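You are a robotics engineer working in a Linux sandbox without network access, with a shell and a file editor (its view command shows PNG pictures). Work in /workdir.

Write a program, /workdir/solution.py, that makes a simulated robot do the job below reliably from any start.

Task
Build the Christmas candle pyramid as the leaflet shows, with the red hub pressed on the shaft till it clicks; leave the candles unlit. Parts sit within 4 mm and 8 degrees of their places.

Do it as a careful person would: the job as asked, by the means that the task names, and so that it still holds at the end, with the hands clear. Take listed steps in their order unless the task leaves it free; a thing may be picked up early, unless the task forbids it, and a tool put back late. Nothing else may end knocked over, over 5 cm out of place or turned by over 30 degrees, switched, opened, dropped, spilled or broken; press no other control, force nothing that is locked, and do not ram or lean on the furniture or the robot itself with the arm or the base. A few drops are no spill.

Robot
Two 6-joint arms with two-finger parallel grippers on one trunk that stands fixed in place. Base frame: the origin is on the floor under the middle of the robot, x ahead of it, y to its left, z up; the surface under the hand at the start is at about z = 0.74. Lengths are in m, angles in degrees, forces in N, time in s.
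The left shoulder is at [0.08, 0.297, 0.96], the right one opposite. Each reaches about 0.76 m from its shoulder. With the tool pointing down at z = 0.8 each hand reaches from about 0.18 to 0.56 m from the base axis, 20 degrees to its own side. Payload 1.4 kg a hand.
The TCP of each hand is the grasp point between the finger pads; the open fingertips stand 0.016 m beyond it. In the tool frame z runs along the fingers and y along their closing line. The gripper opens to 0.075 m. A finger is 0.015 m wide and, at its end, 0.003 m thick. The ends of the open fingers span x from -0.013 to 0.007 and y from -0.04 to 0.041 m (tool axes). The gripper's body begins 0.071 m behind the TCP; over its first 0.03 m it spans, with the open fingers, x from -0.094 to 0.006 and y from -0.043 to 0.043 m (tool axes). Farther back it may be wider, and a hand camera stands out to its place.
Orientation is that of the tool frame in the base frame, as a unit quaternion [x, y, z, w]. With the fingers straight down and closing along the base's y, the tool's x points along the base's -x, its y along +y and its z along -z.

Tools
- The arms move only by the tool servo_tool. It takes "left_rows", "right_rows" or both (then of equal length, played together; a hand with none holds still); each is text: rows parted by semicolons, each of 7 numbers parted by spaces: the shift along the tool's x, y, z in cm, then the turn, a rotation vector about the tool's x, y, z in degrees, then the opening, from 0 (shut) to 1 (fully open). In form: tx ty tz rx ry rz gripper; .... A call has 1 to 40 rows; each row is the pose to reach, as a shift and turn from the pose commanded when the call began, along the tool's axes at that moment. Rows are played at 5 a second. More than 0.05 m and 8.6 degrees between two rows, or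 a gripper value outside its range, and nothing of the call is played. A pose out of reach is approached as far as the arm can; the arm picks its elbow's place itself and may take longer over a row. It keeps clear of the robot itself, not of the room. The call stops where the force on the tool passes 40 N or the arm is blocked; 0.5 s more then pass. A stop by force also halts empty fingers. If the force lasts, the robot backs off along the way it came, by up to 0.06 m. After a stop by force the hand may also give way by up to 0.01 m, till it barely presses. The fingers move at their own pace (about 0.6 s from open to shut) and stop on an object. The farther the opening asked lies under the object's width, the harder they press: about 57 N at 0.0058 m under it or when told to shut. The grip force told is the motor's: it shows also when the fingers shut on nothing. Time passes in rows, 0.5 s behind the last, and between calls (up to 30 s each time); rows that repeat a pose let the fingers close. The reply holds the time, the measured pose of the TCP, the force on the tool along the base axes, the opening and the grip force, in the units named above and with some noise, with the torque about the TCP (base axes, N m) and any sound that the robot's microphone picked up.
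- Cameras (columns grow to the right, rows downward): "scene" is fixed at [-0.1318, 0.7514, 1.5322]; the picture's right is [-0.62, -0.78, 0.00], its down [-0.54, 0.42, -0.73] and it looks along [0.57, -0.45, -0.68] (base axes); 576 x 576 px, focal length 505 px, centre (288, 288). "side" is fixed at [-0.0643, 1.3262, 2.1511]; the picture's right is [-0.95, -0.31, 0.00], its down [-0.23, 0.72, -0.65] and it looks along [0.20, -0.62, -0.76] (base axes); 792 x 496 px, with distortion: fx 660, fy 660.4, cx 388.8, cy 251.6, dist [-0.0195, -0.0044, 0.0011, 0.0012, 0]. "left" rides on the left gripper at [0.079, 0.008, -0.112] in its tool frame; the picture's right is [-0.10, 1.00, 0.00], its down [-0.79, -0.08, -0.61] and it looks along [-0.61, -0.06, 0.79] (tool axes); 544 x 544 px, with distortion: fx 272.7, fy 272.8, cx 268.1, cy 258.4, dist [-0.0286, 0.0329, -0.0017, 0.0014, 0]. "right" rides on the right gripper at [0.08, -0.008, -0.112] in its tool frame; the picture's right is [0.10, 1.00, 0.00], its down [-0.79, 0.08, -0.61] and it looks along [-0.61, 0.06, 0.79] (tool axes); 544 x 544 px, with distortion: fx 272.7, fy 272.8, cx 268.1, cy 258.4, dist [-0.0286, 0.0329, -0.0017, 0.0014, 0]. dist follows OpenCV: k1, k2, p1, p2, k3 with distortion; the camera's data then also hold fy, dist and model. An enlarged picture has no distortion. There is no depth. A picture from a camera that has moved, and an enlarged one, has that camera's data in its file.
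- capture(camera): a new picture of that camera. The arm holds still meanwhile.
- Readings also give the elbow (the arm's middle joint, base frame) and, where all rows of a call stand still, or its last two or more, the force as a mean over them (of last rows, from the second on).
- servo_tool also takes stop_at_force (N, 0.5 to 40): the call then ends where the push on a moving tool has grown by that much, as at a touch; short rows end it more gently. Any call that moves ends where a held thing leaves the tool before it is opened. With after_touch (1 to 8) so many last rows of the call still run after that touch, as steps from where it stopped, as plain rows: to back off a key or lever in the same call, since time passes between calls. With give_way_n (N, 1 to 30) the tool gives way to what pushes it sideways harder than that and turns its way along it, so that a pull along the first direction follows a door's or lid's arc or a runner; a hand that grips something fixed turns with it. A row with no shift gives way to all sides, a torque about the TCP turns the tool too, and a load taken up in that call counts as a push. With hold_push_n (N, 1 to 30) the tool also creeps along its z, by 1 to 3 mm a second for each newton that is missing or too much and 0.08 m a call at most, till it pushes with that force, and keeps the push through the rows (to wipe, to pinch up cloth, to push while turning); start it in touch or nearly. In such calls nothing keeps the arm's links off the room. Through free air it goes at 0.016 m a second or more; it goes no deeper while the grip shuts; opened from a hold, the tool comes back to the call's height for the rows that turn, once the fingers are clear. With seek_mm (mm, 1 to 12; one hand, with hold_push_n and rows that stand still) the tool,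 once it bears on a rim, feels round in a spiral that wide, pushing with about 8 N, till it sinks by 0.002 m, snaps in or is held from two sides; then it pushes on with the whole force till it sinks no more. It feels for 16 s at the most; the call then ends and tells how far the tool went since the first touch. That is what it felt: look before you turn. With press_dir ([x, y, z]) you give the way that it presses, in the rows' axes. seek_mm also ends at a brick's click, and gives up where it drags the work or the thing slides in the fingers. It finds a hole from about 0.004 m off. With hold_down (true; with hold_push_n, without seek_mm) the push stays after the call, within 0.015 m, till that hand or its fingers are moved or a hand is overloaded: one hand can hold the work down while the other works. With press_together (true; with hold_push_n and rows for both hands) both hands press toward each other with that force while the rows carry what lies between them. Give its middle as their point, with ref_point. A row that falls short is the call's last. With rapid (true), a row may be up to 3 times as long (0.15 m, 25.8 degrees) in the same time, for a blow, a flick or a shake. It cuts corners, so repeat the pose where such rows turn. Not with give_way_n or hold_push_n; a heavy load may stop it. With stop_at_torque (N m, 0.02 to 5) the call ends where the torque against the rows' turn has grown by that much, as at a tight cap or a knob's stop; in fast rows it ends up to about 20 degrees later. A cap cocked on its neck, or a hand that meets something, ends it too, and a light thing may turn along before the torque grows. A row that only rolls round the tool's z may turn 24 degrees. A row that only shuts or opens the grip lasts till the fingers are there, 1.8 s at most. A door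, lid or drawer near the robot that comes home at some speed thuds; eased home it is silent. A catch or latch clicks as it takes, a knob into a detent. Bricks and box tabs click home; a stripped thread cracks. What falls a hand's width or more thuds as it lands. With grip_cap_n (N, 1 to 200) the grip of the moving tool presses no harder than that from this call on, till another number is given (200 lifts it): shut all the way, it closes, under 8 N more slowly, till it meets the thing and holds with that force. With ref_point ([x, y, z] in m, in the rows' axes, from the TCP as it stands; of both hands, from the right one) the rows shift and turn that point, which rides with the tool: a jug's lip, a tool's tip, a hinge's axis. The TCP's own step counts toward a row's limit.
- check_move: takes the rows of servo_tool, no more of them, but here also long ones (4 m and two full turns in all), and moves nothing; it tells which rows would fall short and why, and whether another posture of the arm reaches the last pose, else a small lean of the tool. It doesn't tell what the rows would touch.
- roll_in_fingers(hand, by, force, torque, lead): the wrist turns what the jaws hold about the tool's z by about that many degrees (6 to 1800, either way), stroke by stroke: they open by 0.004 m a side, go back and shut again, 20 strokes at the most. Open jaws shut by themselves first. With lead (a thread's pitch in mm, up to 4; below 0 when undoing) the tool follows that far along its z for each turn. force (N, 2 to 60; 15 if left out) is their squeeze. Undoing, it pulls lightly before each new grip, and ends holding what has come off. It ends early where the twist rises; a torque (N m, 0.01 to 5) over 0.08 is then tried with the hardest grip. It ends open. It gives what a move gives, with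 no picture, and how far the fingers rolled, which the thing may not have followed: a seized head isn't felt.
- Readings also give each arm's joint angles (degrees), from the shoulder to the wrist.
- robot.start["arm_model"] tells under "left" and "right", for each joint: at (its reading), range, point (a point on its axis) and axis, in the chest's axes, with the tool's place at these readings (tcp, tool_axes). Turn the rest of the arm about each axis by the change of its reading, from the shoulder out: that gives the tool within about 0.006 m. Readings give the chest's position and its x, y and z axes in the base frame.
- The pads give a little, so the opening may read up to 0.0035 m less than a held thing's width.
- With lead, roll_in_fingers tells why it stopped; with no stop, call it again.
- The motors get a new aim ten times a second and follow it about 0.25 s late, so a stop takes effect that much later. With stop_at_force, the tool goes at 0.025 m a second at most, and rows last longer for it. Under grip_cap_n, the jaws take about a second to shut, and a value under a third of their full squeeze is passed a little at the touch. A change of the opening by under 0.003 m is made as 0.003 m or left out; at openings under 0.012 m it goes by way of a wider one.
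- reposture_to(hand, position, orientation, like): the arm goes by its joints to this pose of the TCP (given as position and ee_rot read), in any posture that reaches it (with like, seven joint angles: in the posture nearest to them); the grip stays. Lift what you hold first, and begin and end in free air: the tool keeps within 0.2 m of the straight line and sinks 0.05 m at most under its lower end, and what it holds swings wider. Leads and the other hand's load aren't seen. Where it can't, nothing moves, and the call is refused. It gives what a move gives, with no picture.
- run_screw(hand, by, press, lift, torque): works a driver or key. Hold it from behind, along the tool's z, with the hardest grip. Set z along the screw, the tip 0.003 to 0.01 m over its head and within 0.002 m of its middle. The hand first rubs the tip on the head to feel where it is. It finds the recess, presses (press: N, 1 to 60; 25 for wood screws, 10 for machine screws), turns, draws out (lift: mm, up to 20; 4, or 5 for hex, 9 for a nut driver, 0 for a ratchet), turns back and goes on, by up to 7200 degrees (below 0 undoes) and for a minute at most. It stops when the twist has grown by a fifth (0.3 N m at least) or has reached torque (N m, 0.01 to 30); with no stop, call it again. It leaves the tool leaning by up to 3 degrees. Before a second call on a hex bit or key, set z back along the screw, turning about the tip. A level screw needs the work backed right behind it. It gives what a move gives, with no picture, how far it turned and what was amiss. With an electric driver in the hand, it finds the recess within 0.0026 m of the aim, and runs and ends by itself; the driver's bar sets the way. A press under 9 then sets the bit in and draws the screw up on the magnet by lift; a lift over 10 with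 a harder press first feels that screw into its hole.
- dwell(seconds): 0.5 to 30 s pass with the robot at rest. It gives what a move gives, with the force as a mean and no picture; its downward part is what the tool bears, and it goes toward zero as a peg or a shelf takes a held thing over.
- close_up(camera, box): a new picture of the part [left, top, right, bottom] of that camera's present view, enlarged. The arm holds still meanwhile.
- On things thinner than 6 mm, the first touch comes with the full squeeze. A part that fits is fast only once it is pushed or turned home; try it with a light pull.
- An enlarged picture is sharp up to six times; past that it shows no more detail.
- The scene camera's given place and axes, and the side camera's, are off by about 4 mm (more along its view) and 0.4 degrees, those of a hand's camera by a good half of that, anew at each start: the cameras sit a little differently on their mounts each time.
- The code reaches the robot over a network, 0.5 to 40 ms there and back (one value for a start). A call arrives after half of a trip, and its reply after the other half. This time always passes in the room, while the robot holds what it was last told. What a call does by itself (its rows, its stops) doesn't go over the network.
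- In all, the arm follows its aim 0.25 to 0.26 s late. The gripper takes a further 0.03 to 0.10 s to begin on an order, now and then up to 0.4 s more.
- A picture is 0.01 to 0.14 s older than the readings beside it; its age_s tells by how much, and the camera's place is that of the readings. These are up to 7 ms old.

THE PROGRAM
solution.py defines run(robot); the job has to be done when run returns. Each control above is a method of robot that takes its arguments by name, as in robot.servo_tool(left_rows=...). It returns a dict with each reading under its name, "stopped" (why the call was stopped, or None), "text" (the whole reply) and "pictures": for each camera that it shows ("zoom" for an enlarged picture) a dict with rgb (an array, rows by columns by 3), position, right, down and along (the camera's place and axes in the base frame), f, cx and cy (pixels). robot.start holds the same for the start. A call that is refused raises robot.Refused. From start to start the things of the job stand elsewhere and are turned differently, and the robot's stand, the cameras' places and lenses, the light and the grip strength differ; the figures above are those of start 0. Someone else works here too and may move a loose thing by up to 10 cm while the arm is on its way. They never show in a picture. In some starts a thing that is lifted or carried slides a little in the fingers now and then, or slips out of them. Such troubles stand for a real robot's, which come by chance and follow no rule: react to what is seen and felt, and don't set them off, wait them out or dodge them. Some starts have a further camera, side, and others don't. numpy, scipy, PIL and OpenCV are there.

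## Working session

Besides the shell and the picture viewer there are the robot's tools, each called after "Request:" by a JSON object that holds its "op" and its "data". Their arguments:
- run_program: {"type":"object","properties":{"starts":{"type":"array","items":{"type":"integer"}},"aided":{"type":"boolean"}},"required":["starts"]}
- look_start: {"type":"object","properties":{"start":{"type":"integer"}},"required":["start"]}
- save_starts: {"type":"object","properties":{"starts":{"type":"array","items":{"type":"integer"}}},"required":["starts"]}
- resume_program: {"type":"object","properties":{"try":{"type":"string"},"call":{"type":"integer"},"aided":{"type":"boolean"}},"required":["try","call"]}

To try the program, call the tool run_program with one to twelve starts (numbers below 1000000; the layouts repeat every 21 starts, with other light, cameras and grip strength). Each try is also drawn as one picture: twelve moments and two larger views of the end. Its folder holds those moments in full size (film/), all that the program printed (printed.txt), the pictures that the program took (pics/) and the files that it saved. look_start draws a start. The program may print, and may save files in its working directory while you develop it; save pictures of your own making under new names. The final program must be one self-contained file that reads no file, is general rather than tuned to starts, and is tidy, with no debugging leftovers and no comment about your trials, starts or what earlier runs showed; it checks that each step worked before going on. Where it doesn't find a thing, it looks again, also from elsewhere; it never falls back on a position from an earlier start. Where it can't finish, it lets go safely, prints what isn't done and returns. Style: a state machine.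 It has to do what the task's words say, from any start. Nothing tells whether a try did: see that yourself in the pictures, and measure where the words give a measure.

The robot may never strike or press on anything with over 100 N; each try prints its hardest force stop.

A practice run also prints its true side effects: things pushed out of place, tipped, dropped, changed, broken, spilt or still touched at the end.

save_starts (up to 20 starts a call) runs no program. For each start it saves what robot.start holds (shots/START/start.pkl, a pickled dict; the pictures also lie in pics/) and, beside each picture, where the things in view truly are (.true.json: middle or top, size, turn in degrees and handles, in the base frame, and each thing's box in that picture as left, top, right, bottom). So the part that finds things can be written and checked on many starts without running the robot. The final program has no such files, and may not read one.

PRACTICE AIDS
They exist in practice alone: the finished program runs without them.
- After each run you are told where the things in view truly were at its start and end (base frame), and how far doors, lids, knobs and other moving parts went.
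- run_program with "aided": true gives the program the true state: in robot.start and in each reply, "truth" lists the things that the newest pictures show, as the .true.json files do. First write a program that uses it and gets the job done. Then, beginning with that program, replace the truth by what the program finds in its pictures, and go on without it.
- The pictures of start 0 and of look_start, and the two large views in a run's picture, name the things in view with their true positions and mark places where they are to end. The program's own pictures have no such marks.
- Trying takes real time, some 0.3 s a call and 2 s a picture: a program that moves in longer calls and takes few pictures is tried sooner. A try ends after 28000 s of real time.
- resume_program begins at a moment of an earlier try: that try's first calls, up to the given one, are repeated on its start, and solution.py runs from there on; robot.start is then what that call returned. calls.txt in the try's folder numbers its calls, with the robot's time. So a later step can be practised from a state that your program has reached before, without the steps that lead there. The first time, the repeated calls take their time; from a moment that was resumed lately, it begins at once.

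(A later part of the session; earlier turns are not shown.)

```bash
cd /workdir && ls && wc -l src/* dev/*.py dev/*.sh && cat src/a_geo.py src/b_shape.py src/c_parts.py
```

```text
__pycache__
dev
pics
runs
shots
solution.py
src
start0
tmp
   189 src/a_geo.py
   213 src/b_shape.py
   138 src/c_parts.py
   308 src/d_see.py
   251 src/e_find.py
   228 src/f_arm.py
   122 src/g_plan.py
   287 src/h_world.py
   211 src/i_grips.py
   196 src/j_hands.py
   156 src/k_job.py
    24 dev/base.py
    18 dev/cq.py
    20 dev/cq2.py
    63 dev/dims.py
     5 dev/ed.py
    21 dev/expG.py
    33 dev/fake.py
    67 dev/hook.py
     9 dev/jq.py
    10 dev/lk.py
    19 dev/logs.py
     7 dev/mm.py
    13 dev/mont.py
     9 dev/o1.py
    40 dev/off.py
    46 dev/ortho.py
     8 dev/proj.py
    18 dev/rec.py
    18 dev/replay.py
    11 dev/truths.py
    10 dev/world.py
     7 dev/zoom.py
     3 dev/d.sh
    13 dev/mk.sh
  2791 total
import collections
import contextlib
import functools
import itertools
import math
import operator
import time

import cv2
import numpy as np
import scipy.fft
from scipy.sparse.csgraph import dijkstra
from scipy.spatial.transform import Rotation

cv2.setNumThreads(1)

# ---------------------------------------------------------------------------------------------
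# Geometry. Poses are 4x4 matrices, lengths are in metres, angles in radians.
# ---------------------------------------------------------------------------------------------

MM = 0.001
DEG = math.pi / 180
EX, EY, EZ = np.eye(3)


def vec(*values):
    return np.array(values, float)


def norm(v):
    return np.linalg.norm(v, axis=-1)


def unit(v):
    return v / np.maximum(norm(v), 1e-12)[..., None]


def wrap(angle, period=2 * math.pi):
    return (angle + period / 2) % period - period / 2


def rot(rotvec):
    return cv2.Rodrigues(np.asarray(rotvec, float))[0]


def rotvec(matrix):
    return Rotation.from_matrix(matrix).as_rotvec()


def rot_about(axis, angle):
    """Rotation matrices about the x, y or z axis (0, 1, 2), for any array of angles."""
    angle = np.asarray(angle, float)
    i, j = (axis + 1) % 3, (axis + 2) % 3
    out = np.zeros(angle.shape + (3, 3))
    out[..., axis, axis] = 1
    out[..., i, i] = out[..., j, j] = np.cos(angle)
    out[..., j, i] = np.sin(angle)
    out[..., i, j] = -np.sin(angle)
    return out


def rx(angle):
    return rot_about(0, angle)


def ry(angle):
    return rot_about(1, angle)


def rz(angle):
    return rot_about(2, angle)


def rot_between(a, b):
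    """The shortest rotation that takes the unit vector a to the unit vector b."""
    axis = np.cross(a, b)
    if norm(axis) < 1e-9 and a @ b < 0:
        axis = np.cross(a, EX if abs(a[0]) < 0.9 else EY) * 1e-9
    return rot(unit(axis) * math.atan2(norm(axis), a @ b))


def pose(position=(0, 0, 0), rotation=None):
    position = np.asarray(position, float)
    rotation = np.eye(3) if rotation is None else rotation
    out = np.zeros(np.broadcast_shapes(position.shape[:-1], rotation.shape[:-2]) + (4, 4))
    out[..., :3, :3] = rotation
    out[..., :3, 3] = position
    out[..., 3, 3] = 1
    return out


def inv(T):
    back = np.swapaxes(T[..., :3, :3], -1, -2)
    return pose(-(back @ T[..., :3, 3:])[..., 0], back)


def apply(T, points):
    """Points (n, 3) or one point, carried by one pose or by an array of poses."""
    points = np.asarray(points, float)
    if points.ndim == 1:
        return T[..., :3, :3] @ points + T[..., :3, 3]
    return points @ np.swapaxes(T[..., :3, :3], -1, -2) + T[..., None, :3, 3]


def shifted(T, shift):
    out = np.array(T)
    out[..., :3, 3] += shift
    return out


def turned(T, rotation, centre):
    return pose(centre - rotation @ centre, rotation) @ T


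def nudged(T, step):
    """The pose shifted by step[:3] and turned about its own origin by step[3:], in the outer axes."""
    return pose(T[:3, 3] + step[:3], rot(step[3:]) @ T[:3, :3])


def gap(A, B):
    """The step that takes pose A to pose B."""
    return np.concatenate([B[:3, 3] - A[:3, 3], rotvec(B[:3, :3] @ A[:3, :3].T)])


def yaw_of(T):
    return math.atan2(T[1, 0] - T[0, 1], T[0, 0] + T[1, 1])


def polar(radius, angle, z=0.0):
    return vec(radius * math.cos(angle), radius * math.sin(angle), z)


# ---------------------------------------------------------------------------------------------
# Arm kinematics. The six angles are swing, shoulder, elbow, wrist pitch, wrist yaw and roll,
# all zero with the upper arm upright, the forearm ahead and the fingers pointing down.
# ---------------------------------------------------------------------------------------------

SHOULDER_AHEAD = 0.02
UPPER_ARM = 0.264
FOREARM = vec(0.245, 0, 0.06)
WRIST_DROP = 0.074
WRIST_TO_TCP = vec(0.044, 0, 0.1663)
FINGERS_DOWN = np.diag([-1.0, 1.0, -1.0])
JOINT_LOW = vec(-148, -88, -88, -178, -88, -118) * DEG
JOINT_HIGH = vec(148, 118, 85, -2, 88, 118) * DEG


def arm_frames(root, q):
    """The joints' places (..., 6, 3), their axes (..., 6, 3) and the tool's pose."""
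    q = np.asarray(q, float)
    swing = rz(q[..., 0])
    upper = swing @ ry(q[..., 1])
    fore = upper @ ry(q[..., 2])
    pitch = fore @ ry(q[..., 3])
    yaw = pitch @ rx(q[..., 4])
    tool = yaw @ rz(q[..., 5]) @ FINGERS_DOWN
    shoulder = root + swing[..., 0] * SHOULDER_AHEAD
    elbow = shoulder + upper[..., 2] * UPPER_ARM
    knuckle = elbow + fore @ FOREARM
    wrist = knuckle - pitch[..., 2] * WRIST_DROP
    points = np.stack([root + 0 * wrist, shoulder, elbow, knuckle, wrist, wrist], -2)
    axes = np.stack([swing[..., 2]] + [swing[..., 1]] * 3 + [pitch[..., 0], yaw[..., 2]], -2)
    return points, axes, pose(wrist + tool @ WRIST_TO_TCP, tool)


def arm_angles(root, T):
    """Joint angles for tool poses, and the room left to the nearest limit (below 0: out of reach)."""
    wrist = T[..., :3, 3] - T[..., :3, :3] @ WRIST_TO_TCP - root
    swing = np.arctan2(wrist[..., 1], wrist[..., 0])
    M = rz(-swing) @ T[..., :3, :3] @ FINGERS_DOWN
    pitch = np.arctan2(M[..., 0, 2], M[..., 2, 2])
    yaw = -np.arcsin(np.clip(M[..., 1, 2], -1, 1))
    roll = np.arctan2(M[..., 1, 0], M[..., 1, 1])
    ahead = norm(wrist[..., :2]) - SHOULDER_AHEAD + WRIST_DROP * np.sin(pitch)
    up = wrist[..., 2] + WRIST_DROP * np.cos(pitch)
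    fore = norm(FOREARM)
    cosine = (ahead ** 2 + up ** 2 - UPPER_ARM ** 2 - fore ** 2) / (2 * UPPER_ARM * fore)
    bend = np.arccos(np.clip(cosine, -1, 1))
    shoulder = np.arctan2(ahead, up) - np.arctan2(fore * np.sin(bend), UPPER_ARM + fore * np.cos(bend))
    elbow = bend - math.atan2(FOREARM[0], FOREARM[2])
    q = np.stack([swing, shoulder, elbow, wrap(pitch - shoulder - elbow + math.pi / 2) - math.pi / 2,
                  yaw, roll], -1)
    room = np.minimum(q - JOINT_LOW, JOINT_HIGH - q).min(-1)
    return q, np.minimum(room, (0.97 - cosine) * 2)


def tool_axes(heading, lean, spin=0.0):
    """Fingers down with the camera behind, leaned toward the heading and spun about their own axis."""
    return rz(heading) @ ry(-np.asarray(lean)) @ rz(spin) @ FINGERS_DOWN


# ---------------------------------------------------------------------------------------------
# Shapes: edges for matching against pictures, convex cells for hiding and clearance.
# ---------------------------------------------------------------------------------------------

TEAK, PINE, RED, GREEN, WHITE, BLACK, TRAY, HOLE, BRASS, ORANGE = range(10)
CELL_FACES = 14
GOLDEN = 0.6180339887
FAR = 20 * MM
SPOKES = np.array(list(itertools.product((-1, -0.3, 0.3, 1), repeat=3)))


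def ring(radius, count, start=0.0, centre=(0, 0)):
    angles = start + np.arange(count) * 2 * math.pi / count
    return np.stack([np.cos(angles), np.sin(angles)], 1) * radius + centre


def rectangle(x0, x1, y0, y1, bevel=0.0):
    if not bevel:
        return vec((x0, y0), (x1, y0), (x1, y1), (x0, y1))
    return vec((x0 + bevel, y0), (x1 - bevel, y0), (x1, y0 + bevel), (x1, y1 - bevel),
               (x1 - bevel, y1), (x0 + bevel, y1), (x0, y1 - bevel), (x0, y0 + bevel))


def with_z(outline, z):
    return np.column_stack([outline, np.full(len(outline), float(z))])


def midpoints(length, spacing):
    count = max(1, round(length / spacing))
    return (np.arange(count) + 0.5) / count


def thinned(points, grain):
    return points[np.unique(np.round(points / grain) @ (1, 1e4, 1e8), return_index=True)[1]]


class Shape:
    """Built in millimetres, kept in metres."""

    def __init__(self, spacing=1.0, grain=4.0):
        self.spacing, self.grain, self.grid = spacing, grain, None
        self.edges, self.limbs, self.skin, self.spots = [], [], [], []
        self.planes, self.spheres, self.stuffs = [], [], []

    def edge(self, points, tangents, normal_a, normal_b, stuff_a, stuff_b=None):
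        """Points where face a, to the tangent's left, meets face b. Without stuff_b: an outline only."""
        columns = [points * MM, tangents, normal_a, normal_b, [stuff_a], [-1 if stuff_b is None else stuff_b]]
        self.edges.append(np.hstack([np.broadcast_to(c, (len(points), np.shape(c)[-1])) for c in columns]))

    def line(self, start, end, *faces):
        self.edge(start + midpoints(norm(end - start), self.spacing)[:, None] * (end - start),
                  unit(end - start), *faces)

    def patch(self, a, b, c, d):
        """Covers the face between the lines ab and cd with skin points."""
        u, v = (np.linspace(0, 1, 2 + int(max(norm(p), norm(q)) / self.grain * 1.5))
                for p, q in ((b - a, d - c), (c - a, d - b)))
        near, far = a + u[:, None] * (b - a), c + u[:, None] * (d - c)
        self.skin.append((near + v[:, None, None] * (far - near)).reshape(-1, 3) * MM)

    def cell(self, lower, upper, stuff):
        """A convex solid between two outlines that run anticlockwise; returns its faces' normals."""
        points = np.vstack([lower, upper])
        onward = np.roll(lower + upper, -1, 0) - lower - upper
        top = unit(np.cross(onward[0], onward[1]))
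        normals = np.vstack([unit(np.cross(onward, upper - lower)), -top, top])
        planes = np.column_stack([normals, (points @ normals.T).max(0) * MM])
        self.planes.append(planes[np.arange(CELL_FACES) % len(planes)])
        centre = (points.min(0) + points.max(0)) / 2
        self.spheres.append(np.append(centre, norm(points - centre).max()) * MM)
        self.stuffs.append(stuff)
        return normals

    def loft(self, lower, upper, stuff=None, sharp=True, foot=True, lid=True):
        """A convex solid with its edges; one that is not sharp shows only its outline."""
        normals = self.cell(lower, upper, stuff)
        crease = stuff if sharp else None
        count = len(lower)
        for i in range(count):
            j = (i + 1) % count
            self.patch(lower[i], lower[j], upper[i], upper[j])
            if lid:
                self.patch(upper[i], upper[j], upper.mean(0), upper.mean(0))
            if stuff is None:
                continue
            if lid:
                self.line(upper[i], upper[j], normals[-1], normals[i], stuff, crease)
            if foot:
                self.line(lower[i], lower[j], normals[i], normals[-2], stuff, crease)
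            self.line(lower[j], upper[j], normals[i], normals[j], stuff, crease)
        return self

    def prism(self, outline, z0, z1, stuff=None, frame=np.eye(4), **style):
        return self.loft(apply(frame, with_z(outline, z0)), apply(frame, with_z(outline, z1)), stuff, **style)

    def box(self, x0, x1, y0, y1, z0, z1, stuff=None, **style):
        return self.prism(rectangle(x0, x1, y0, y1), z0, z1, stuff, **style)

    def mark(self, outline, z, inside, outside):
        """A hole's rim or an inlay on a face that looks up."""
        points = with_z(outline, z)
        for start, end in zip(points, np.roll(points, -1, 0)):
            self.line(start, end, EZ, EZ, inside, outside)
        return self.spot(points.mean(0), inside)

    def disc(self, centre, radius, z, inside, outside):
        count = max(16, round(2 * math.pi * radius / self.spacing))
        self.edge(with_z(ring(radius, count, 0, centre), z), with_z(ring(1, count, math.pi / 2), 0),
                  EZ, EZ, inside, outside)
        return self.spot(vec(*centre, z), inside) if inside == HOLE else self

    def spot(self, point, stuff):
        """A small patch of colour that tells which way the shape is turned."""
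        self.spots.append((point * MM, stuff))
        return self

    def lathe(self, profile, stuff, creases=()):
        """A turned solid about z. The profile holds (radius, z) from the foot up; creases index it."""
        profile = np.array(profile, float)
        profile = np.vstack([(0, profile[0, 1]), profile, (0, profile[-1, 1])])
        steps = np.diff(profile, axis=0)
        normals = unit(np.column_stack([steps[:, 1], -steps[:, 0]]))
        for k, (start, step, normal) in enumerate(zip(profile, steps, normals)):
            if step[1] > 0:
                along = start + midpoints(norm(step), self.spacing)[:, None] * step
                self.limbs.append(np.column_stack([along * MM, np.tile([*normal, stuff], (len(along), 1))]))
                end = start + step
                self.cell(with_z(ring(start[0], 12), start[1]), with_z(ring(end[0], 12), end[1]), stuff)
            for radius, z in start + np.linspace(0, 1, 1 + int(norm(step) / 4), endpoint=False)[:, None] * step:
                self.skin.append(with_z(ring(radius, 3 + int(radius * 1.5), z), z) * MM)
            bulge = k and steps[k - 1, 0] * step[1] - steps[k - 1, 1] * step[0] > 0
            if bulge or k - 1 in creases:
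                count = max(12, round(2 * math.pi * start[0] / self.spacing))
                above, below = (with_z(ring(n[0], count), n[1]) for n in (normal, normals[k - 1]))
                self.edge(with_z(ring(start[0], count), start[1]), with_z(ring(1, count, math.pi / 2), 0),
                          above, below, stuff, stuff if k - 1 in creases else None)
        return self

    def done(self, symmetry=1):
        self.symmetry = symmetry
        self.edges = np.vstack(self.edges or [np.zeros((0, 14))])
        self.limbs = np.vstack(self.limbs or [np.zeros((0, 5))])
        self.planes, self.spheres = np.array(self.planes), np.array(self.spheres)
        skin = np.vstack(self.skin)
        self.corners = skin[np.unique((skin @ SPOKES.T).argmax(0))]
        self.skin = np.vstack([thinned(skin, self.grain * MM), self.corners])
        self.flat = self.stuffs[0] == PINE and not len(self.limbs)
        self.centre = (self.skin.min(0) + self.skin.max(0)) / 2
        self.radius = norm(self.skin - self.centre).max()
        return self

    def outline(self, eye):
        """What shows from eye: points, tangents, the stuff to the left and right (-1: open), and a lottery."""
        point, tangent, a, b = (self.edges[:, k:k + 3] for k in (0, 3, 6, 9))
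        stuff_a, stuff_b = self.edges[:, 12], self.edges[:, 13]
        sight = unit(eye - point)
        face_a, face_b = (a * sight).sum(1), (b * sight).sum(1)
        only_a, only_b = (face_a > 0) & (face_b <= 0), (face_b > 0) & (face_a <= 0)
        both = (face_a > 0) & (face_b > 0) & (stuff_b >= 0)
        keep = np.flatnonzero(only_a | only_b | both)
        flip = only_b[keep] | (both & (face_a < 0.06) & (face_b > face_a))[keep]
        own = np.where(flip & (stuff_b[keep] >= 0), stuff_b[keep], stuff_a[keep])
        other = np.where((both & (np.minimum(face_a, face_b) > 0.06))[keep], stuff_b[keep], -1)
        found = [(point[keep], tangent[keep] * np.where(flip, -1, 1)[:, None], own, other, keep)]
        radius, z, out, up, stuff = self.limbs.T
        cosine = (out * radius + up * (z - eye[2])) / (out * max(math.hypot(*eye[:2]), 1e-9))
        keep = np.flatnonzero(np.abs(cosine) < 1)
        for side in (1, -1):
            angle = math.atan2(eye[1], eye[0]) + side * np.arccos(cosine[keep])
            way = np.column_stack([np.cos(angle), np.sin(angle)])
            found.append((np.column_stack([way * radius[keep, None], z[keep]]),
                          side * np.column_stack([-way * up[keep, None], out[keep]]),
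                          stuff[keep], np.full(len(keep), -1), keep))
        point, tangent, own, other, index = (np.concatenate(column) for column in zip(*found))
        return point, tangent, own.astype(int), other.astype(int), index * GOLDEN % 1

    def hides(self, eye, points, margin):
        """Which points lie behind the solid, grown by margin, as seen from eye."""
        rays = points - eye
        length = norm(rays)
        rays = rays / length[:, None]
        centres = self.spheres[:, :3] - eye
        along = rays @ centres.T
        reach = self.spheres[:, 3] + max(margin, 0) * 1.7
        i, k = np.nonzero(((centres ** 2).sum(1) - along ** 2 < reach ** 2) & (along - reach < length[:, None]))
        planes = self.planes[k]
        rate = np.einsum('pfd,pd->pf', planes[..., :3], rays[i])
        cross = (planes[..., 3] + margin - planes[..., :3] @ eye) / np.where(np.abs(rate) < 1e-9, 1e-9, rate)
        enter = np.where(rate <= -1e-9, cross, 0).max(1, initial=0)
        leave = np.where(rate > -1e-9, cross, np.inf).min(1, initial=np.inf)
        hidden = np.zeros(len(points), bool)
        hidden[i[(enter < leave) & (enter < length[i] - 4 * max(margin, 0))]] = True
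        return hidden

    def distance(self, points):
        """How far points lie outside the solid (below 0: inside), up to FAR, read from a grid."""
        if self.grid is None:
            self.step = max(1.0 * MM, np.prod(np.ptp(self.skin, axis=0) + 2 * FAR) ** (1 / 3) / 100)
            self.corner = np.float32(self.skin.min(0) - FAR - self.step)
            axes = [np.arange(low, high + FAR + 2 * self.step, self.step, dtype=np.float32)
                    for low, high in zip(self.corner, self.skin.max(0))]
            self.grid = np.full([len(axis) for axis in axes], FAR, np.float32)
            for planes, sphere in zip(np.float32(self.planes), self.spheres):
                window = tuple(slice(*np.searchsorted(axis, (c - sphere[3] - FAR, c + sphere[3] + FAR)))
                               for axis, c in zip(axes, sphere))
                x, y, z = np.ix_(*(axis[part] for axis, part in zip(axes, window)))
                depth = functools.reduce(np.maximum, (a * x + b * y + (c * z - d) for a, b, c, d in planes))
                self.grid[window] = np.minimum(self.grid[window], depth)
            self.grid[[0, -1]] = self.grid[:, [0, -1]] = self.grid[:, :, [0, -1]] = FAR
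        index = ((points - self.corner) * np.float32(1 / self.step) + np.float32(0.5)).astype(np.int32)
        return self.grid.take(np.ravel_multi_index(np.moveaxis(index, -1, 0), self.grid.shape, mode='clip'))


# ---------------------------------------------------------------------------------------------
# The kit. The world frame is the tray's: origin on its top, x away from the robot, y to the left.
# ---------------------------------------------------------------------------------------------

TABLE_EDGE = -265 * MM
D = dict(tx0=-212, tx1=129.6, ty0=-380, ty1=380, tz=9,
         prx=-88, prw=14, pry0=-290, pry1=-124, prz=12,
         crx=-162, crw=14, cry0=-215, cry1=-39, crz=12,
         frx=-162, frw=16, fry0=-16, fry1=128, frz=10, fh=3.5,
         ax0=-153, ax1=-127.4, ay0=153, ay1=337, az=20, sx=-140.1, sl=6.1, sw=3.9, rx=-93.1, rw=2.8, rz=19.8, step=136,
         bh=18, ba=102.7, bp=73.5, bpr=4.6, bc=85, bcr=7.4, bcb=15, b0=4.2, b0b=8,
         ch=9, cw=10.7, cl=85.2, cr=5, cb=5.5, cc=17, cc2=13.7, cz=11.5, cH=24, c0=4.9,
         dr=55.9, dz0=13.9, dz1=23.05, dh=35, dhr=3.4, sr=3.9, sz=163.8, tr=2.5,
         hr=28.7, hh=19, hs0=13.2, hs1=24.8, hsw=3.7, kr=7.2, kz=37,
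         px0=-5.1, pl=56.7, pw=5, pz0=13, pz1=23.7, pt=5.1, ptw=3.1, pa=30.5, pbz=18.3, pk=1.0,
         ph=[(52.3, 9), (96, 21.8), (99.5, 21.4), (102.4, 19.4), (106.8, 12.8), (110.7, 4.7)])


def tray_shape():
    d = D
    s = Shape(2.5, 4.5).box(d['tx0'], d['tx1'], d['ty0'], d['ty1'], -d['tz'], 0, TRAY, foot=False)
    s.box(d['prx'] - d['prw'], d['prx'] + d['prw'], d['pry0'], d['pry1'], 0, d['prz'], TRAY)
    s.box(d['crx'] - d['crw'], d['crx'] + d['crw'], d['cry0'], d['cry1'], 0, d['crz'], TRAY)
    s.box(d['frx'] - d['frw'], d['frx'] + d['frw'], d['fry0'], d['fry1'], 0, d['frz'], TRAY)
    for y in (0, 56, 112):
        s.disc((d['frx'], y), d['fh'], d['frz'], HOLE, TRAY)
    for x in (0, d['step']):
        s.box(x + d['ax0'], x + d['ax1'], d['ay0'], d['ay1'], 0, d['az'], TRAY)
        s.box(x + d['rx'] - d['rw'], x + d['rx'] + d['rw'], d['ay0'], d['ay1'], 0, d['rz'], TRAY)
        for y in (170, 245, 320):
            s.mark(rectangle(x + d['sx'] - d['sl'], x + d['sx'] + d['sl'], y - d['sw'], y + d['sw']), d['az'], HOLE, TRAY)
    return s.done()


def base_shape():
    d = D
    s = Shape(1.5, 5).prism(ring(d['ba'] / math.cos(math.pi / 8), 8, math.pi / 8), 0, d['bh'], TEAK)
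    for centre in ring(d['bp'], 4, math.pi / 4):
        s.disc(centre, d['bpr'], d['bh'], HOLE, TEAK)
    for centre in ring(d['bc'], 4):
        s.disc(centre, d['bcr'], d['bh'], HOLE, BRASS).disc(centre, d['bcb'], d['bh'], BRASS, TEAK)
    return s.disc((0, 0), d['b0'], d['bh'], HOLE, BRASS).disc((0, 0), d['b0b'], d['bh'], BRASS, TEAK).done(4)


def cross_shape():
    d = D
    s = Shape()
    for k in range(2):
        s.prism(rectangle(-d['cl'], d['cl'], -d['cw'], d['cw'], d['cb']), 0, d['ch'], TEAK,
                pose(rotation=rz((k + 0.5) * math.pi / 2)))
    for centre in ring(d['bp'], 4, math.pi / 4):
        s.disc(centre, d['cr'], d['ch'], HOLE, TEAK)
    s.lathe([(d['cc'], 0), (d['cc'], d['ch']), (d['cc2'], d['cz']), (d['cc2'], d['cH'] - 1.5), (d['cc2'] - 1.5, d['cH'])], TEAK)
    return s.disc((0, 0), d['c0'], d['cH'], HOLE, TEAK).done(4)


def turntable_shape():
    d = D
    s = Shape().lathe([(d['dr'], d['dz0']), (d['dr'], d['dz1'])], WHITE, creases=(1,))
    s.lathe([(2.5, 0), (3.7, 2), (3.7, d['dz0'])], PINE)
    s.lathe([(4, d['dz1']), (4, 163), (3, 164), (2.5, 164), (2.5, 177.6), (1.3, 180)], PINE)
    for centre in ring(d['dh'], 3, math.pi):
        s.disc(centre, d['dhr'], d['dz1'], HOLE, WHITE)
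    return s.done(3)


def hub_shape():
    d = D
    s = Shape().lathe([(d['hr'], 0), (d['hr'], d['hh'])], RED, creases=(1,))
    s.lathe([(d['kr'], d['hh']), (d['kr'], d['kz'] - 3), (d['kr'] - 3, d['kz'])], RED)
    for k in range(6):
        s.mark(rectangle(d['hs0'], d['hs1'], -d['hsw'], d['hsw']) @ rz(k * math.pi / 3)[:2, :2].T, d['hh'], HOLE, RED)
    return s.done(6)


def pillar_shape():
    half = [(8, 10), (8, 24.3), (5.6, 28.5), (7.6, 33.3), (5.6, 38.5), (7.5, 48.5)]
    return Shape().lathe([(2.6, 0), (4, 1.8), (4, 10)] + half + [(r, 136 - z) for r, z in half[::-1]]
                         + [(4, 126), (4, 135), (2.5, 137)], PINE).done()


def candle_shape():
    return Shape().lathe([(5.8, 0), (7, 1.5), (7, 66), (1.3, 74)], RED).done()


def tree_shape():
    s = Shape().lathe([(1.8, 0), (3, 1.2), (3, 7), (9, 7), (9, 10), (4.5, 10), (4.5, 15)], PINE)
    return s.lathe([(15, 15), (15, 23.6), (10.5, 28), (12, 28), (12, 36.7), (7.7, 41), (9, 41), (9, 49.7), (5, 54),
                    (6, 54), (0.7, 67)], GREEN).done()


def snowman_shape():
    """It faces along x."""
    s = Shape().lathe([(1.8, 0), (3, 1.2), (3, 7)], PINE)
    s.lathe([(8.6, 7), (11.9, 10.8), (13.7, 15), (14, 19.2), (13.2, 23.5), (11, 27.7), (8.6, 30.2)], WHITE)
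    s.lathe([(9.2, 30.2), (9.2, 32.6)], RED).lathe([(8, 32.6), (9.5, 35.4), (10, 38.4), (9.4, 41.7), (7.6, 45)], WHITE)
    for radius, angle, z in ((14.6, 0, 19), (13.5, 0, 24.5), (10, 21, 42), (10, -21, 42)):
        s.spot(polar(radius, angle * DEG, z), HOLE)
    for radius in (11, 12, 13, 14):
        s.spot(vec(radius, 0, 38.5), ORANGE)
    return s.lathe([(11, 45), (11, 47.4), (7, 47.4), (7, 59)], BLACK).done()


def paddle_shape():
    """Origin at the middle of the tenon's end; x along the stem, z up."""
    d = D
    s = Shape()
    along = pose((0, 0, 0), vec((0, 0, 1), (1, 0, 0), (0, 1, 0)))
    s.prism(rectangle(-d['pw'], d['pw'], d['pz0'], d['pz1'], 0.7), d['px0'], d['pl'], PINE, along, sharp=False)
    s.box(-d['pt'], d['pt'], -d['ptw'], d['ptw'], 0, d['pz0'], PINE, sharp=False)
    half = np.array(d['ph'], float)
    s.prism(np.vstack([half * (1, -1), half[::-1]]), -d['pk'], d['pk'], PINE, pose((0, 0, d['pbz']), rx(d['pa'] * DEG)), sharp=False)
    return s.done()


def finger_shape(side):
    """The finger on the tool's +y or -y side, measured from its pad."""
    s = Shape(1.5)
    cuts = [with_z(rectangle(back, 6, *sorted((side * inner, side * outer))), z) for z, back, inner, outer in
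            ((14.5, -6.4, 0, 2.7), (-12, -30, 0.9, 7.1), (-50, -64, 2.7, 23.2), (-63.5, -97, 2.7, 24.5))]
    for upper, lower in zip(cuts, cuts[1:]):
        s.loft(lower, upper, BLACK, sharp=False, foot=False, lid=upper is cuts[0])
    s.box(-97, 7, *sorted((side * -8, side * 25)), -72, -63.5)
    return s.done()


def palm_shape():
    """The gripper's body and motor."""
    s = Shape(grain=7).box(-95, 7, -44, 44, -92, -64).box(-95, -70, -16, 16, -112, -92)
    return s.prism(ring(30, 12, 0, (-44, 0)), -196, -92).done()


def camera_shape():
    """The hand camera on its stalk, in the tool's axes but from the lens."""
    s = Shape().box(-98, 0, -6, 6, -18, -6)
    return s.box(-12, 12, -14, 14, -26, -3, frame=pose(rotation=ry(-38 * DEG))).done()
```

```bash
cd /workdir && cat src/f_arm.py src/g_plan.py
```

```text
# ---------------------------------------------------------------------------------------------
# An arm. Its readings are off by some millimetres and degrees, so a Kalman filter learns from
# the hand camera where it stands, and each joint's offset, sag and play.
# ---------------------------------------------------------------------------------------------

FULL_OPENING = 75 * MM
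KIT_GUESS = vec(0.53, 0.11, 0.749)
STAND, OFFSET, SAG, PLAY, STRAY, DRIFT = (slice(a, b) for a, b in
                                          ((0, 6), (6, 12), (12, 18), (18, 24), (24, 30), (30, 33)))
ARM_DOUBT = np.concatenate([vec(20, 20, 6) * MM, vec(0.6, 0.8, 2.5) * DEG, vec(0.5, 1.5, 1.5, 2.5, 2.5, 2.5) * DEG,
                            vec(0, 0.15, 0.2, 0.8, 1.0, 0.5) * DEG, vec(0.07, 0.02, 0.02, 0.04, 0.06, 0.06) * DEG,
                            vec(0.06, 0.05, 0.08, 0.12, 0.15, 0.15) * DEG, vec(0.6, 0.6, 0.6) * MM])
SLACK = vec(0.13, 0.1, 0.1, 0.1, 0.1, 0.1) * DEG
STIFFNESS = vec(120, 120, 120, 11, 11, 11)
FRICTION_LAG = vec(0.03, 0.03, 0.1, 0.25, 0.18, 0.18) * DEG
LINK_RADII = vec(42, 45, 48, 42, 40, 40, 40, 46, 41) * MM


class Blocked(Exception):
    """A move ended before its goal."""


class NoWay(Blocked):
    """A move was not begun, as it would not have been safe."""


def link_balls(root, q):
    """Centres of the balls of LINK_RADII that cover the arm from its shoulder to its wrist."""
    points, axes, _ = arm_frames(root, q)
    shoulder, elbow, knuckle, wrist = (points[..., k, :] for k in (1, 2, 3, 4))
    fore = rz(q[..., 0]) @ ry(q[..., 1] + q[..., 2])
    return np.stack([(shoulder + elbow) / 2, (shoulder + 3 * elbow) / 4, elbow]
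                    + [elbow + fore @ (FOREARM * (share, 0, 0.95)) for share in (0.2, 0.4, 0.6, 0.8)]
                    + [knuckle, wrist + axes[..., 4, :] * 0.068], -2)


class Arm:
    def __init__(self, robot, side):
        self.robot, self.side = robot, side
        self.root = vec(0.06, 0.3 if side == 'left' else -0.3, 0.96)
        self.anchor = pose(self.root - KIT_GUESS)
        self.state, self.covariance = np.zeros(len(ARM_DOUBT)), np.diag(ARM_DOUBT ** 2)
        self.state[PLAY][0] = SLACK[0]
        self.command = self.read_pose(robot.start)
        self.reading = arm_angles(self.root, self.command)[0]
        self.play = np.zeros(6)
        self.mount = inv(self.command) @ camera_pose(robot.start['pictures'][side])
        self.lens = robot.start['pictures'][side]
        self.hand = Frame(pose(), None, palm_shape())
        self.camera = Frame(self.mount, self.hand)
        self.stalk = Frame(pose(self.mount[:3, 3]), self.hand, camera_shape())
        self.fingers = [Frame(pose(), self.hand, finger_shape(sign)) for sign in (1, -1)]
        for frame in self.solids():
            frame.blur = 1.5 * MM
        self.grip, self.held, self.gain, self.strain, self.droop = 1.0, None, None, 0.0, np.zeros(3)
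        self.take_in(robot.start)

    def solids(self):
        return [self.hand, self.stalk] + self.fingers

    def load(self):
        return self.held and (self.held.shape, self.held.local)

    def read_pose(self, reply):
        return pose(reply[self.side + '_position'], Rotation.from_quat(reply[self.side + '_ee_rot']).as_matrix())

    # ----- from readings to the world and back

    def footing(self, state=None):
        state = self.state if state is None else state
        return shifted(nudged(self.anchor, state[STAND]), state[DRIFT])

    @property
    def stand(self):
        """The robot's base frame."""
        return self.footing() @ pose(-self.root)

    def errors(self, q, play, state):
        points, axes, T = arm_frames(np.zeros(3), q)
        weights = ((points[..., 2, :], 4, 1), (points[..., 3, :], 7, 2), (apply(T, (-0.035, 0, -0.11)), 9, 5))
        torque = sum((np.cross(at[..., None, :] - points, -EZ * weight) * axes).sum(-1) * (np.arange(6) <= last)
                     for at, weight, last in weights)
        return state[OFFSET] + state[STRAY] + state[SAG] * torque - state[PLAY] * play

    def true_pose(self, state):
        q = self.reading + self.errors(self.reading, self.play, state)
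        return self.footing(state) @ arm_frames(np.zeros(3), q)[2]

    def angles(self, T):
        """The true joint angles for hand poses, and the room that is left to the joints' limits."""
        q, room = arm_angles(np.zeros(3), inv(self.footing()) @ T)
        told = q - self.state[OFFSET]
        return q, np.minimum(room, np.minimum(told - JOINT_LOW, JOINT_HIGH - told).min(-1))

    def pose_at(self, q):
        return self.footing() @ arm_frames(np.zeros(3), q)[2]

    def balls_at(self, q):
        return apply(self.footing(), link_balls(np.zeros(3), q))

    @property
    def q(self):
        return self.angles(self.hand.T)[0]

    def moved_to(self, reading):
        step = reading - self.reading
        self.reading, self.play = reading, np.clip(self.play + step / SLACK, -1, 1)
        keep = np.ones(len(self.state))
        keep[STRAY] = np.exp(-np.abs(step) / (4 * DEG) - norm(step) / (40 * DEG))
        keep[DRIFT] = math.exp(-norm(step) / (25 * DEG))
        self.state = self.state * keep
        self.covariance = self.covariance * np.outer(keep, keep) + np.diag((1 - keep ** 2) * ARM_DOUBT ** 2)
        self.hand.local = self.true_pose(self.state)

    def take_in(self, reply):
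        self.moved_to(arm_angles(self.root, self.read_pose(reply))[0])
        self.width = reply[self.side + '_gripper_width']
        self.force = self.stand[:3, :3] @ reply[self.side + '_contact_force']
        for finger, sign in zip(self.fingers, (1, -1)):
            finger.local = pose((0, sign * self.width / 2, 0))

    def doubt(self):
        """The covariance of the hand's pose. Under strain the arm bends by more than it reads."""
        self.expected = self.true_pose(self.state)
        self.slopes = np.column_stack([gap(self.expected, self.true_pose(self.state + step)) / 1e-5
                                       for step in np.eye(len(self.state)) * 1e-5])
        self.before = self.slopes @ self.covariance @ self.slopes.T + spread(0.15, 0.03) + spread(3, 0.6) * self.strain ** 2
        return self.before

    def learn(self, covariance):
        """Takes in a fit that began with doubt() and has left the hand with this covariance."""
        gain = self.covariance @ self.slopes.T @ np.linalg.inv(self.before)
        self.state = self.state + gain @ gap(self.expected, self.hand.local)
        self.covariance = self.covariance - gain @ (self.before - covariance) @ gain.T

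    # ----- moving

    def send(self, readings, **options):
        """Plays poses, given as the joint readings that they should bring, in calls of 40 rows."""
        poses = arm_frames(self.root, np.array(readings))[2]
        for first in range(0, len(poses), 40):
            part = poses[first:first + 40]
            steps = inv(self.command) @ part
            rows = np.column_stack([steps[:, :3, 3] * 100, rotvec(steps[:, :3, :3]) / DEG, np.full(len(steps), self.grip)])
            text = ';'.join(' '.join('%.4f' % value for value in row) for row in rows)
            reply = self.robot.servo_tool(**{self.side + '_rows': text}, **options)
            self.command = self.read_pose(reply) if reply['stopped'] else part[-1]
            self.take_in(reply)
            if reply['stopped']:
                raise Blocked(reply['stopped'])
        return reply

    def aim(self):
        return arm_angles(self.root, self.command)[0]

    def lead(self, q, force):
        """How far the joints have to be told beyond a posture for the hand to push with a force there."""
        points, axes, T = arm_frames(np.zeros(3), q)
        return (axes * np.cross(T[:3, 3] - points, self.footing()[:3, :3].T @ force)).sum(1) / STIFFNESS

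    def follow(self, waypoints, speeds, force=np.zeros(3), **options):
        """Goes through true joint angles, each at its speed in metres a row, leading the friction."""
        readings, last, play = [self.aim()], self.q, self.play
        for q, speed in zip(waypoints, np.broadcast_to(speeds, len(waypoints))):
            play = np.clip(play + (q - last) / SLACK, -1, 1)
            self.due = q - self.errors(q, play, self.state)
            goal = self.due + FRICTION_LAG * play + self.lead(q, force)
            start, last = readings[-1], q
            for count in range(1, 400):
                stretch = start + (goal - start) * np.linspace(0, 1, count + 1)[:, None]
                poses = arm_frames(self.root, stretch)[2]
                steps = inv(poses[:-1]) @ poses[1:]
                if max(norm(steps[:, :3, 3]).max() / speed, norm(rotvec(steps[:, :3, :3])).max() / (7.5 * DEG)) <= 1:
                    break
            readings += list(stretch[1:])
        return self.send(readings[1:], **options)

    def shortfall(self):
        """By its own readings, how far the hand has stopped from where it was last sent."""
        now, due = self.pose_at(np.array([self.reading, self.due]))
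        return due[:3, 3] - now[:3, 3]

    def line(self, T, start=None):
        """Joint angles along the straight way to a pose."""
        start = self.hand.T if start is None else start
        step = gap(start, T)
        count = 1 + int(max(norm(step[:3]) / (20 * MM), norm(step[3:]) / (7 * DEG)))
        q, room = self.angles(np.array([nudged(start, step * (k + 1) / count) for k in range(count)]))
        if room.min() < -0.03:
            raise NoWay('out of reach')
        return q

    def glide(self, T, speed=12 * MM, **options):
        return self.follow(self.line(T), speed, **options)

    def creep(self, poses, push=0.0):
        """Goes slowly through poses that lie close together, allowing for the droop, and pushes down."""
        q, room = self.angles(shifted(np.array(poses), self.droop))
        if room.min() < -0.03:
            raise NoWay('out of reach')
        self.follow(q, 4 * MM, -EZ * push)

    def hover(self, T):
        """Creeps to a pose in free air and learns how far the soft joints let the hand droop there."""
        self.creep(self.pose_at(self.line(T)))
        self.droop = self.droop + 0.45 * (self.shortfall() - self.droop)

        self.grip = float(np.clip(opening / FULL_OPENING, 0, 1))
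        return self.send([self.aim()] * 2)

    # ----- pictures

    def snap(self, spot=None, radius=None):
        """A picture from the hand, or an enlarged one of what lies within radius of a spot."""
        if spot is None:
            picture = self.robot.capture(camera=self.side)['pictures'][self.side]
        else:
            whole = View(self.lens, self.camera)
            pixel, depth = whole.pixels(spot)
            half = int(np.clip(radius * whole.focal[0] / depth, whole.size[0] / 12 + 1, whole.size.min() / 2 - 1))
            left, top = (int(v) for v in np.clip(whole.distorted(pixel) - half, 0, whole.size - 2 * half))
            box = [left, top, left + 2 * half, top + 2 * half]
            picture = self.robot.close_up(camera=self.side, box=box)['pictures']['zoom']
        self.moved_to(arm_angles(self.root, camera_pose(picture) @ inv(self.mount))[0])
        return View(picture, self.camera, self.gain)


# ---------------------------------------------------------------------------------------------
# Planning: clearance from the room, the kit and the other arm; ways between postures.
# ---------------------------------------------------------------------------------------------

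TABLE_TOP = -9 * MM
TRAY_BOX = vec((-212, -380, -9), (130, 380, 0)) * MM
ROOM = np.concatenate([[TRAY_BOX], vec(
    ((-265, -600, -60), (220, 600, -9)),       # table
    ((-310, -999, -99), (400, -570, 999)),     # armoire
    ((-999, 580, -99), (400, 999, 999)),       # left wall
    ((128, -450, 55), (400, 450, 105)),        # ledge under the leaflets
    ((155, -450, 55), (400, 450, 190)),        # leaflets
    ((170, -999, 190), (400, 999, 999)),
    ((30, -520, 497), (400, 520, 999)),        # shelf
    ((-110, 415, -9), (110, 600, 35)),         # cloths
    ((-230, -560, -9), (100, -392, 28))) * MM])
TRUNK = vec([(-0.4, -0.44, 0.84), (0.185, 0.44, 0.905)])


def box_distance(points, boxes):
    """From points (..., 3) to the nearest of some boxes, each given by two corners."""
    nearest = np.full(points.shape[:-1], 1.0)
    low, high = points.reshape(-1, 3).min(0) - 0.08, points.reshape(-1, 3).max(0) + 0.08
    for start, end in boxes[(boxes[:, 0] < high).all(1) & (boxes[:, 1] > low).all(1)]:
        out = np.maximum(start - points, points - end)
        nearest = np.minimum(nearest, norm(np.maximum(out, 0)) + np.minimum(out.max(-1), 0))
    return nearest


def hand_distance(arm, points, opening):
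    """How far points, given in the tool's axes, lie from the fingers; the body counts as 3 mm larger."""
    folded = points.copy()
    folded[..., 1] = np.abs(points[..., 1]) - opening / 2
    body = np.minimum(arm.hand.shape.distance(points), arm.stalk.shape.distance(points - np.float32(arm.stalk.local[:3, 3])))
    return np.minimum(arm.fingers[0].shape.distance(folded), body - 3 * MM)


def hand_points(arm, opening, which):
    """The hand's skin or corners, in the tool's axes."""
    places = [np.zeros(3), arm.stalk.local[:3, 3], EY * opening / 2, -EY * opening / 2]
    return np.vstack([getattr(frame.shape, which) + place for frame, place in zip(arm.solids(), places)])


class Space:
    """What an arm has to keep clear of."""

    def __init__(self, arm, solids, other=None):
        self.arm = arm
        self.balls = None if other is None else other.balls_at(other.q)
        solids = list(solids) + (other.solids() if other else [])
        cloud = np.vstack([apply(solid.T, solid.shape.skin) for solid in solids])
        self.cloud = np.float32(cloud[(cloud[:, 2] > 0.5 * MM) | (box_distance(cloud, ROOM[:1]) > 0.5 * MM)])
        self.coarse = thinned(self.cloud[self.cloud[:, 2] > 30 * MM], 15 * MM)

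    def clearance(self, q, opening, load=None):
        """The least gap in each posture, up to FAR. load is a shape and its pose in the hand."""
        q = np.reshape(q, (-1, 6))
        return np.concatenate([self.gaps(q[k:k + 12], opening, load) for k in range(0, len(q), 12)] + [np.zeros(0)])

    def gaps(self, q, opening, load):
        arm = self.arm
        T, balls = arm.pose_at(q), arm.balls_at(q)
        corners = hand_points(arm, opening, 'corners')
        if load:
            corners = np.vstack([corners, apply(load[1], load[0].corners)])
        corners = apply(T, corners)
        gaps = [box_distance(corners, ROOM).min(1), (box_distance(balls, ROOM) - LINK_RADII).min(1),
                box_distance(apply(inv(arm.stand), corners), TRUNK).min(1) - 5 * MM,
                (box_distance(apply(inv(arm.stand), balls[:, 5:]), TRUNK) - LINK_RADII[5:]).min(1)]
        if len(self.coarse):
            squares = (balls ** 2).sum(-1)[..., None] - 2 * balls @ self.coarse.T + (self.coarse ** 2).sum(1)
            gaps.append((np.sqrt(np.maximum(squares.min(2), 0)) - LINK_RADII).min(1) - 10 * MM)
        if self.balls is not None:
            gaps.append((norm(balls[:, :, None] - self.balls) - LINK_RADII[:, None] - LINK_RADII).min((1, 2)) - 15 * MM)
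            gaps.append((norm(corners[:, :, None] - self.balls[3:]) - LINK_RADII[3:]).min((1, 2)) - 15 * MM)
        low, high = corners.min((0, 1)) - FAR, corners.max((0, 1)) + FAR
        near = self.cloud[((self.cloud > low) & (self.cloud < high)).all(1)]
        if len(near):
            gaps.append(hand_distance(arm, apply(np.float32(inv(T)), near), opening).min(1))
            if load:
                gaps.append(load[0].distance(apply(np.float32(inv(T @ load[1])), near)).min(1) - 3 * MM)
        return np.minimum(np.min(gaps, 0), FAR - 3 * MM)

    def way(self, start, goal, opening, load=None):
        """Postures that lead from start to goal, by a lazy search among some more; None if there are none."""
        arm, rng = self.arm, np.random.default_rng(0)
        ends = arm.pose_at(np.array([start, goal]))
        exits = [shifted(T, EZ * up + unit((arm.footing()[:3, 3] - T[:3, 3]) * (1, 1, 0)) * back - T[:3, 2] * out)
                 for T in ends for up in (0, 0.025, 0.06, 0.1, 0.15, 0.2)
                 for back, out in ((0, 0), (0, 0.04), (0.06, 0), (0.12, 0))]
        q, room = arm.angles(np.array(exits))
        blends = start + (goal - start) * rng.uniform(-0.1, 1.1, (60, 1)) + rng.normal(0, 0.25, (60, 6))
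        blends[:, 1:3] -= rng.uniform(0, 0.5, (60, 2))
        q = np.vstack([q[room > 0], blends[arm.angles(arm.pose_at(blends))[1] > 0.05]])
        at_ends = self.clearance([start, goal], opening, load)
        clear = self.clearance(q, opening, load)
        for margin in (14 * MM, 8 * MM, 3 * MM):
            nodes = np.vstack([start, goal, q[clear >= margin]])
            need = np.concatenate([np.minimum(at_ends - 1.5 * MM, margin), np.full(len(nodes) - 2, margin)])
            marks = apply(arm.pose_at(nodes), vec((0, 0, 0), (0.09, 0, -0.12), (-0.04, 0, -0.2)))
            length = norm(marks[:, None] - marks).max(2)
            cost, checked = length + 0.02 + 0.3 * np.abs(nodes[:, None] - nodes).max(2) * 0.2, set()
            for _ in range(150):
                before = dijkstra(cost, indices=0, return_predecessors=True)[1]
                if before[1] < 0:
                    break
                path = [1]
                while path[-1]:
                    path.append(before[path[-1]])
                for a, b in set(zip(path, path[1:])) - checked:
                    share = np.linspace(0, 1, 3 + int(cost[a, b] / (12 * MM)))
                    least = np.minimum(margin, np.minimum(need[a] + share * length[a, b] / 8,
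                                                          need[b] + (1 - share) * length[a, b] / 8))
                    if (self.clearance(nodes[a] + (nodes[b] - nodes[a]) * share[:, None], opening, load) < least - 1e-6).any():
                        cost[a, b] = cost[b, a] = np.inf
                        break
                    checked.add((a, b))
                else:
                    return nodes[path[-2::-1]]
        return None
```

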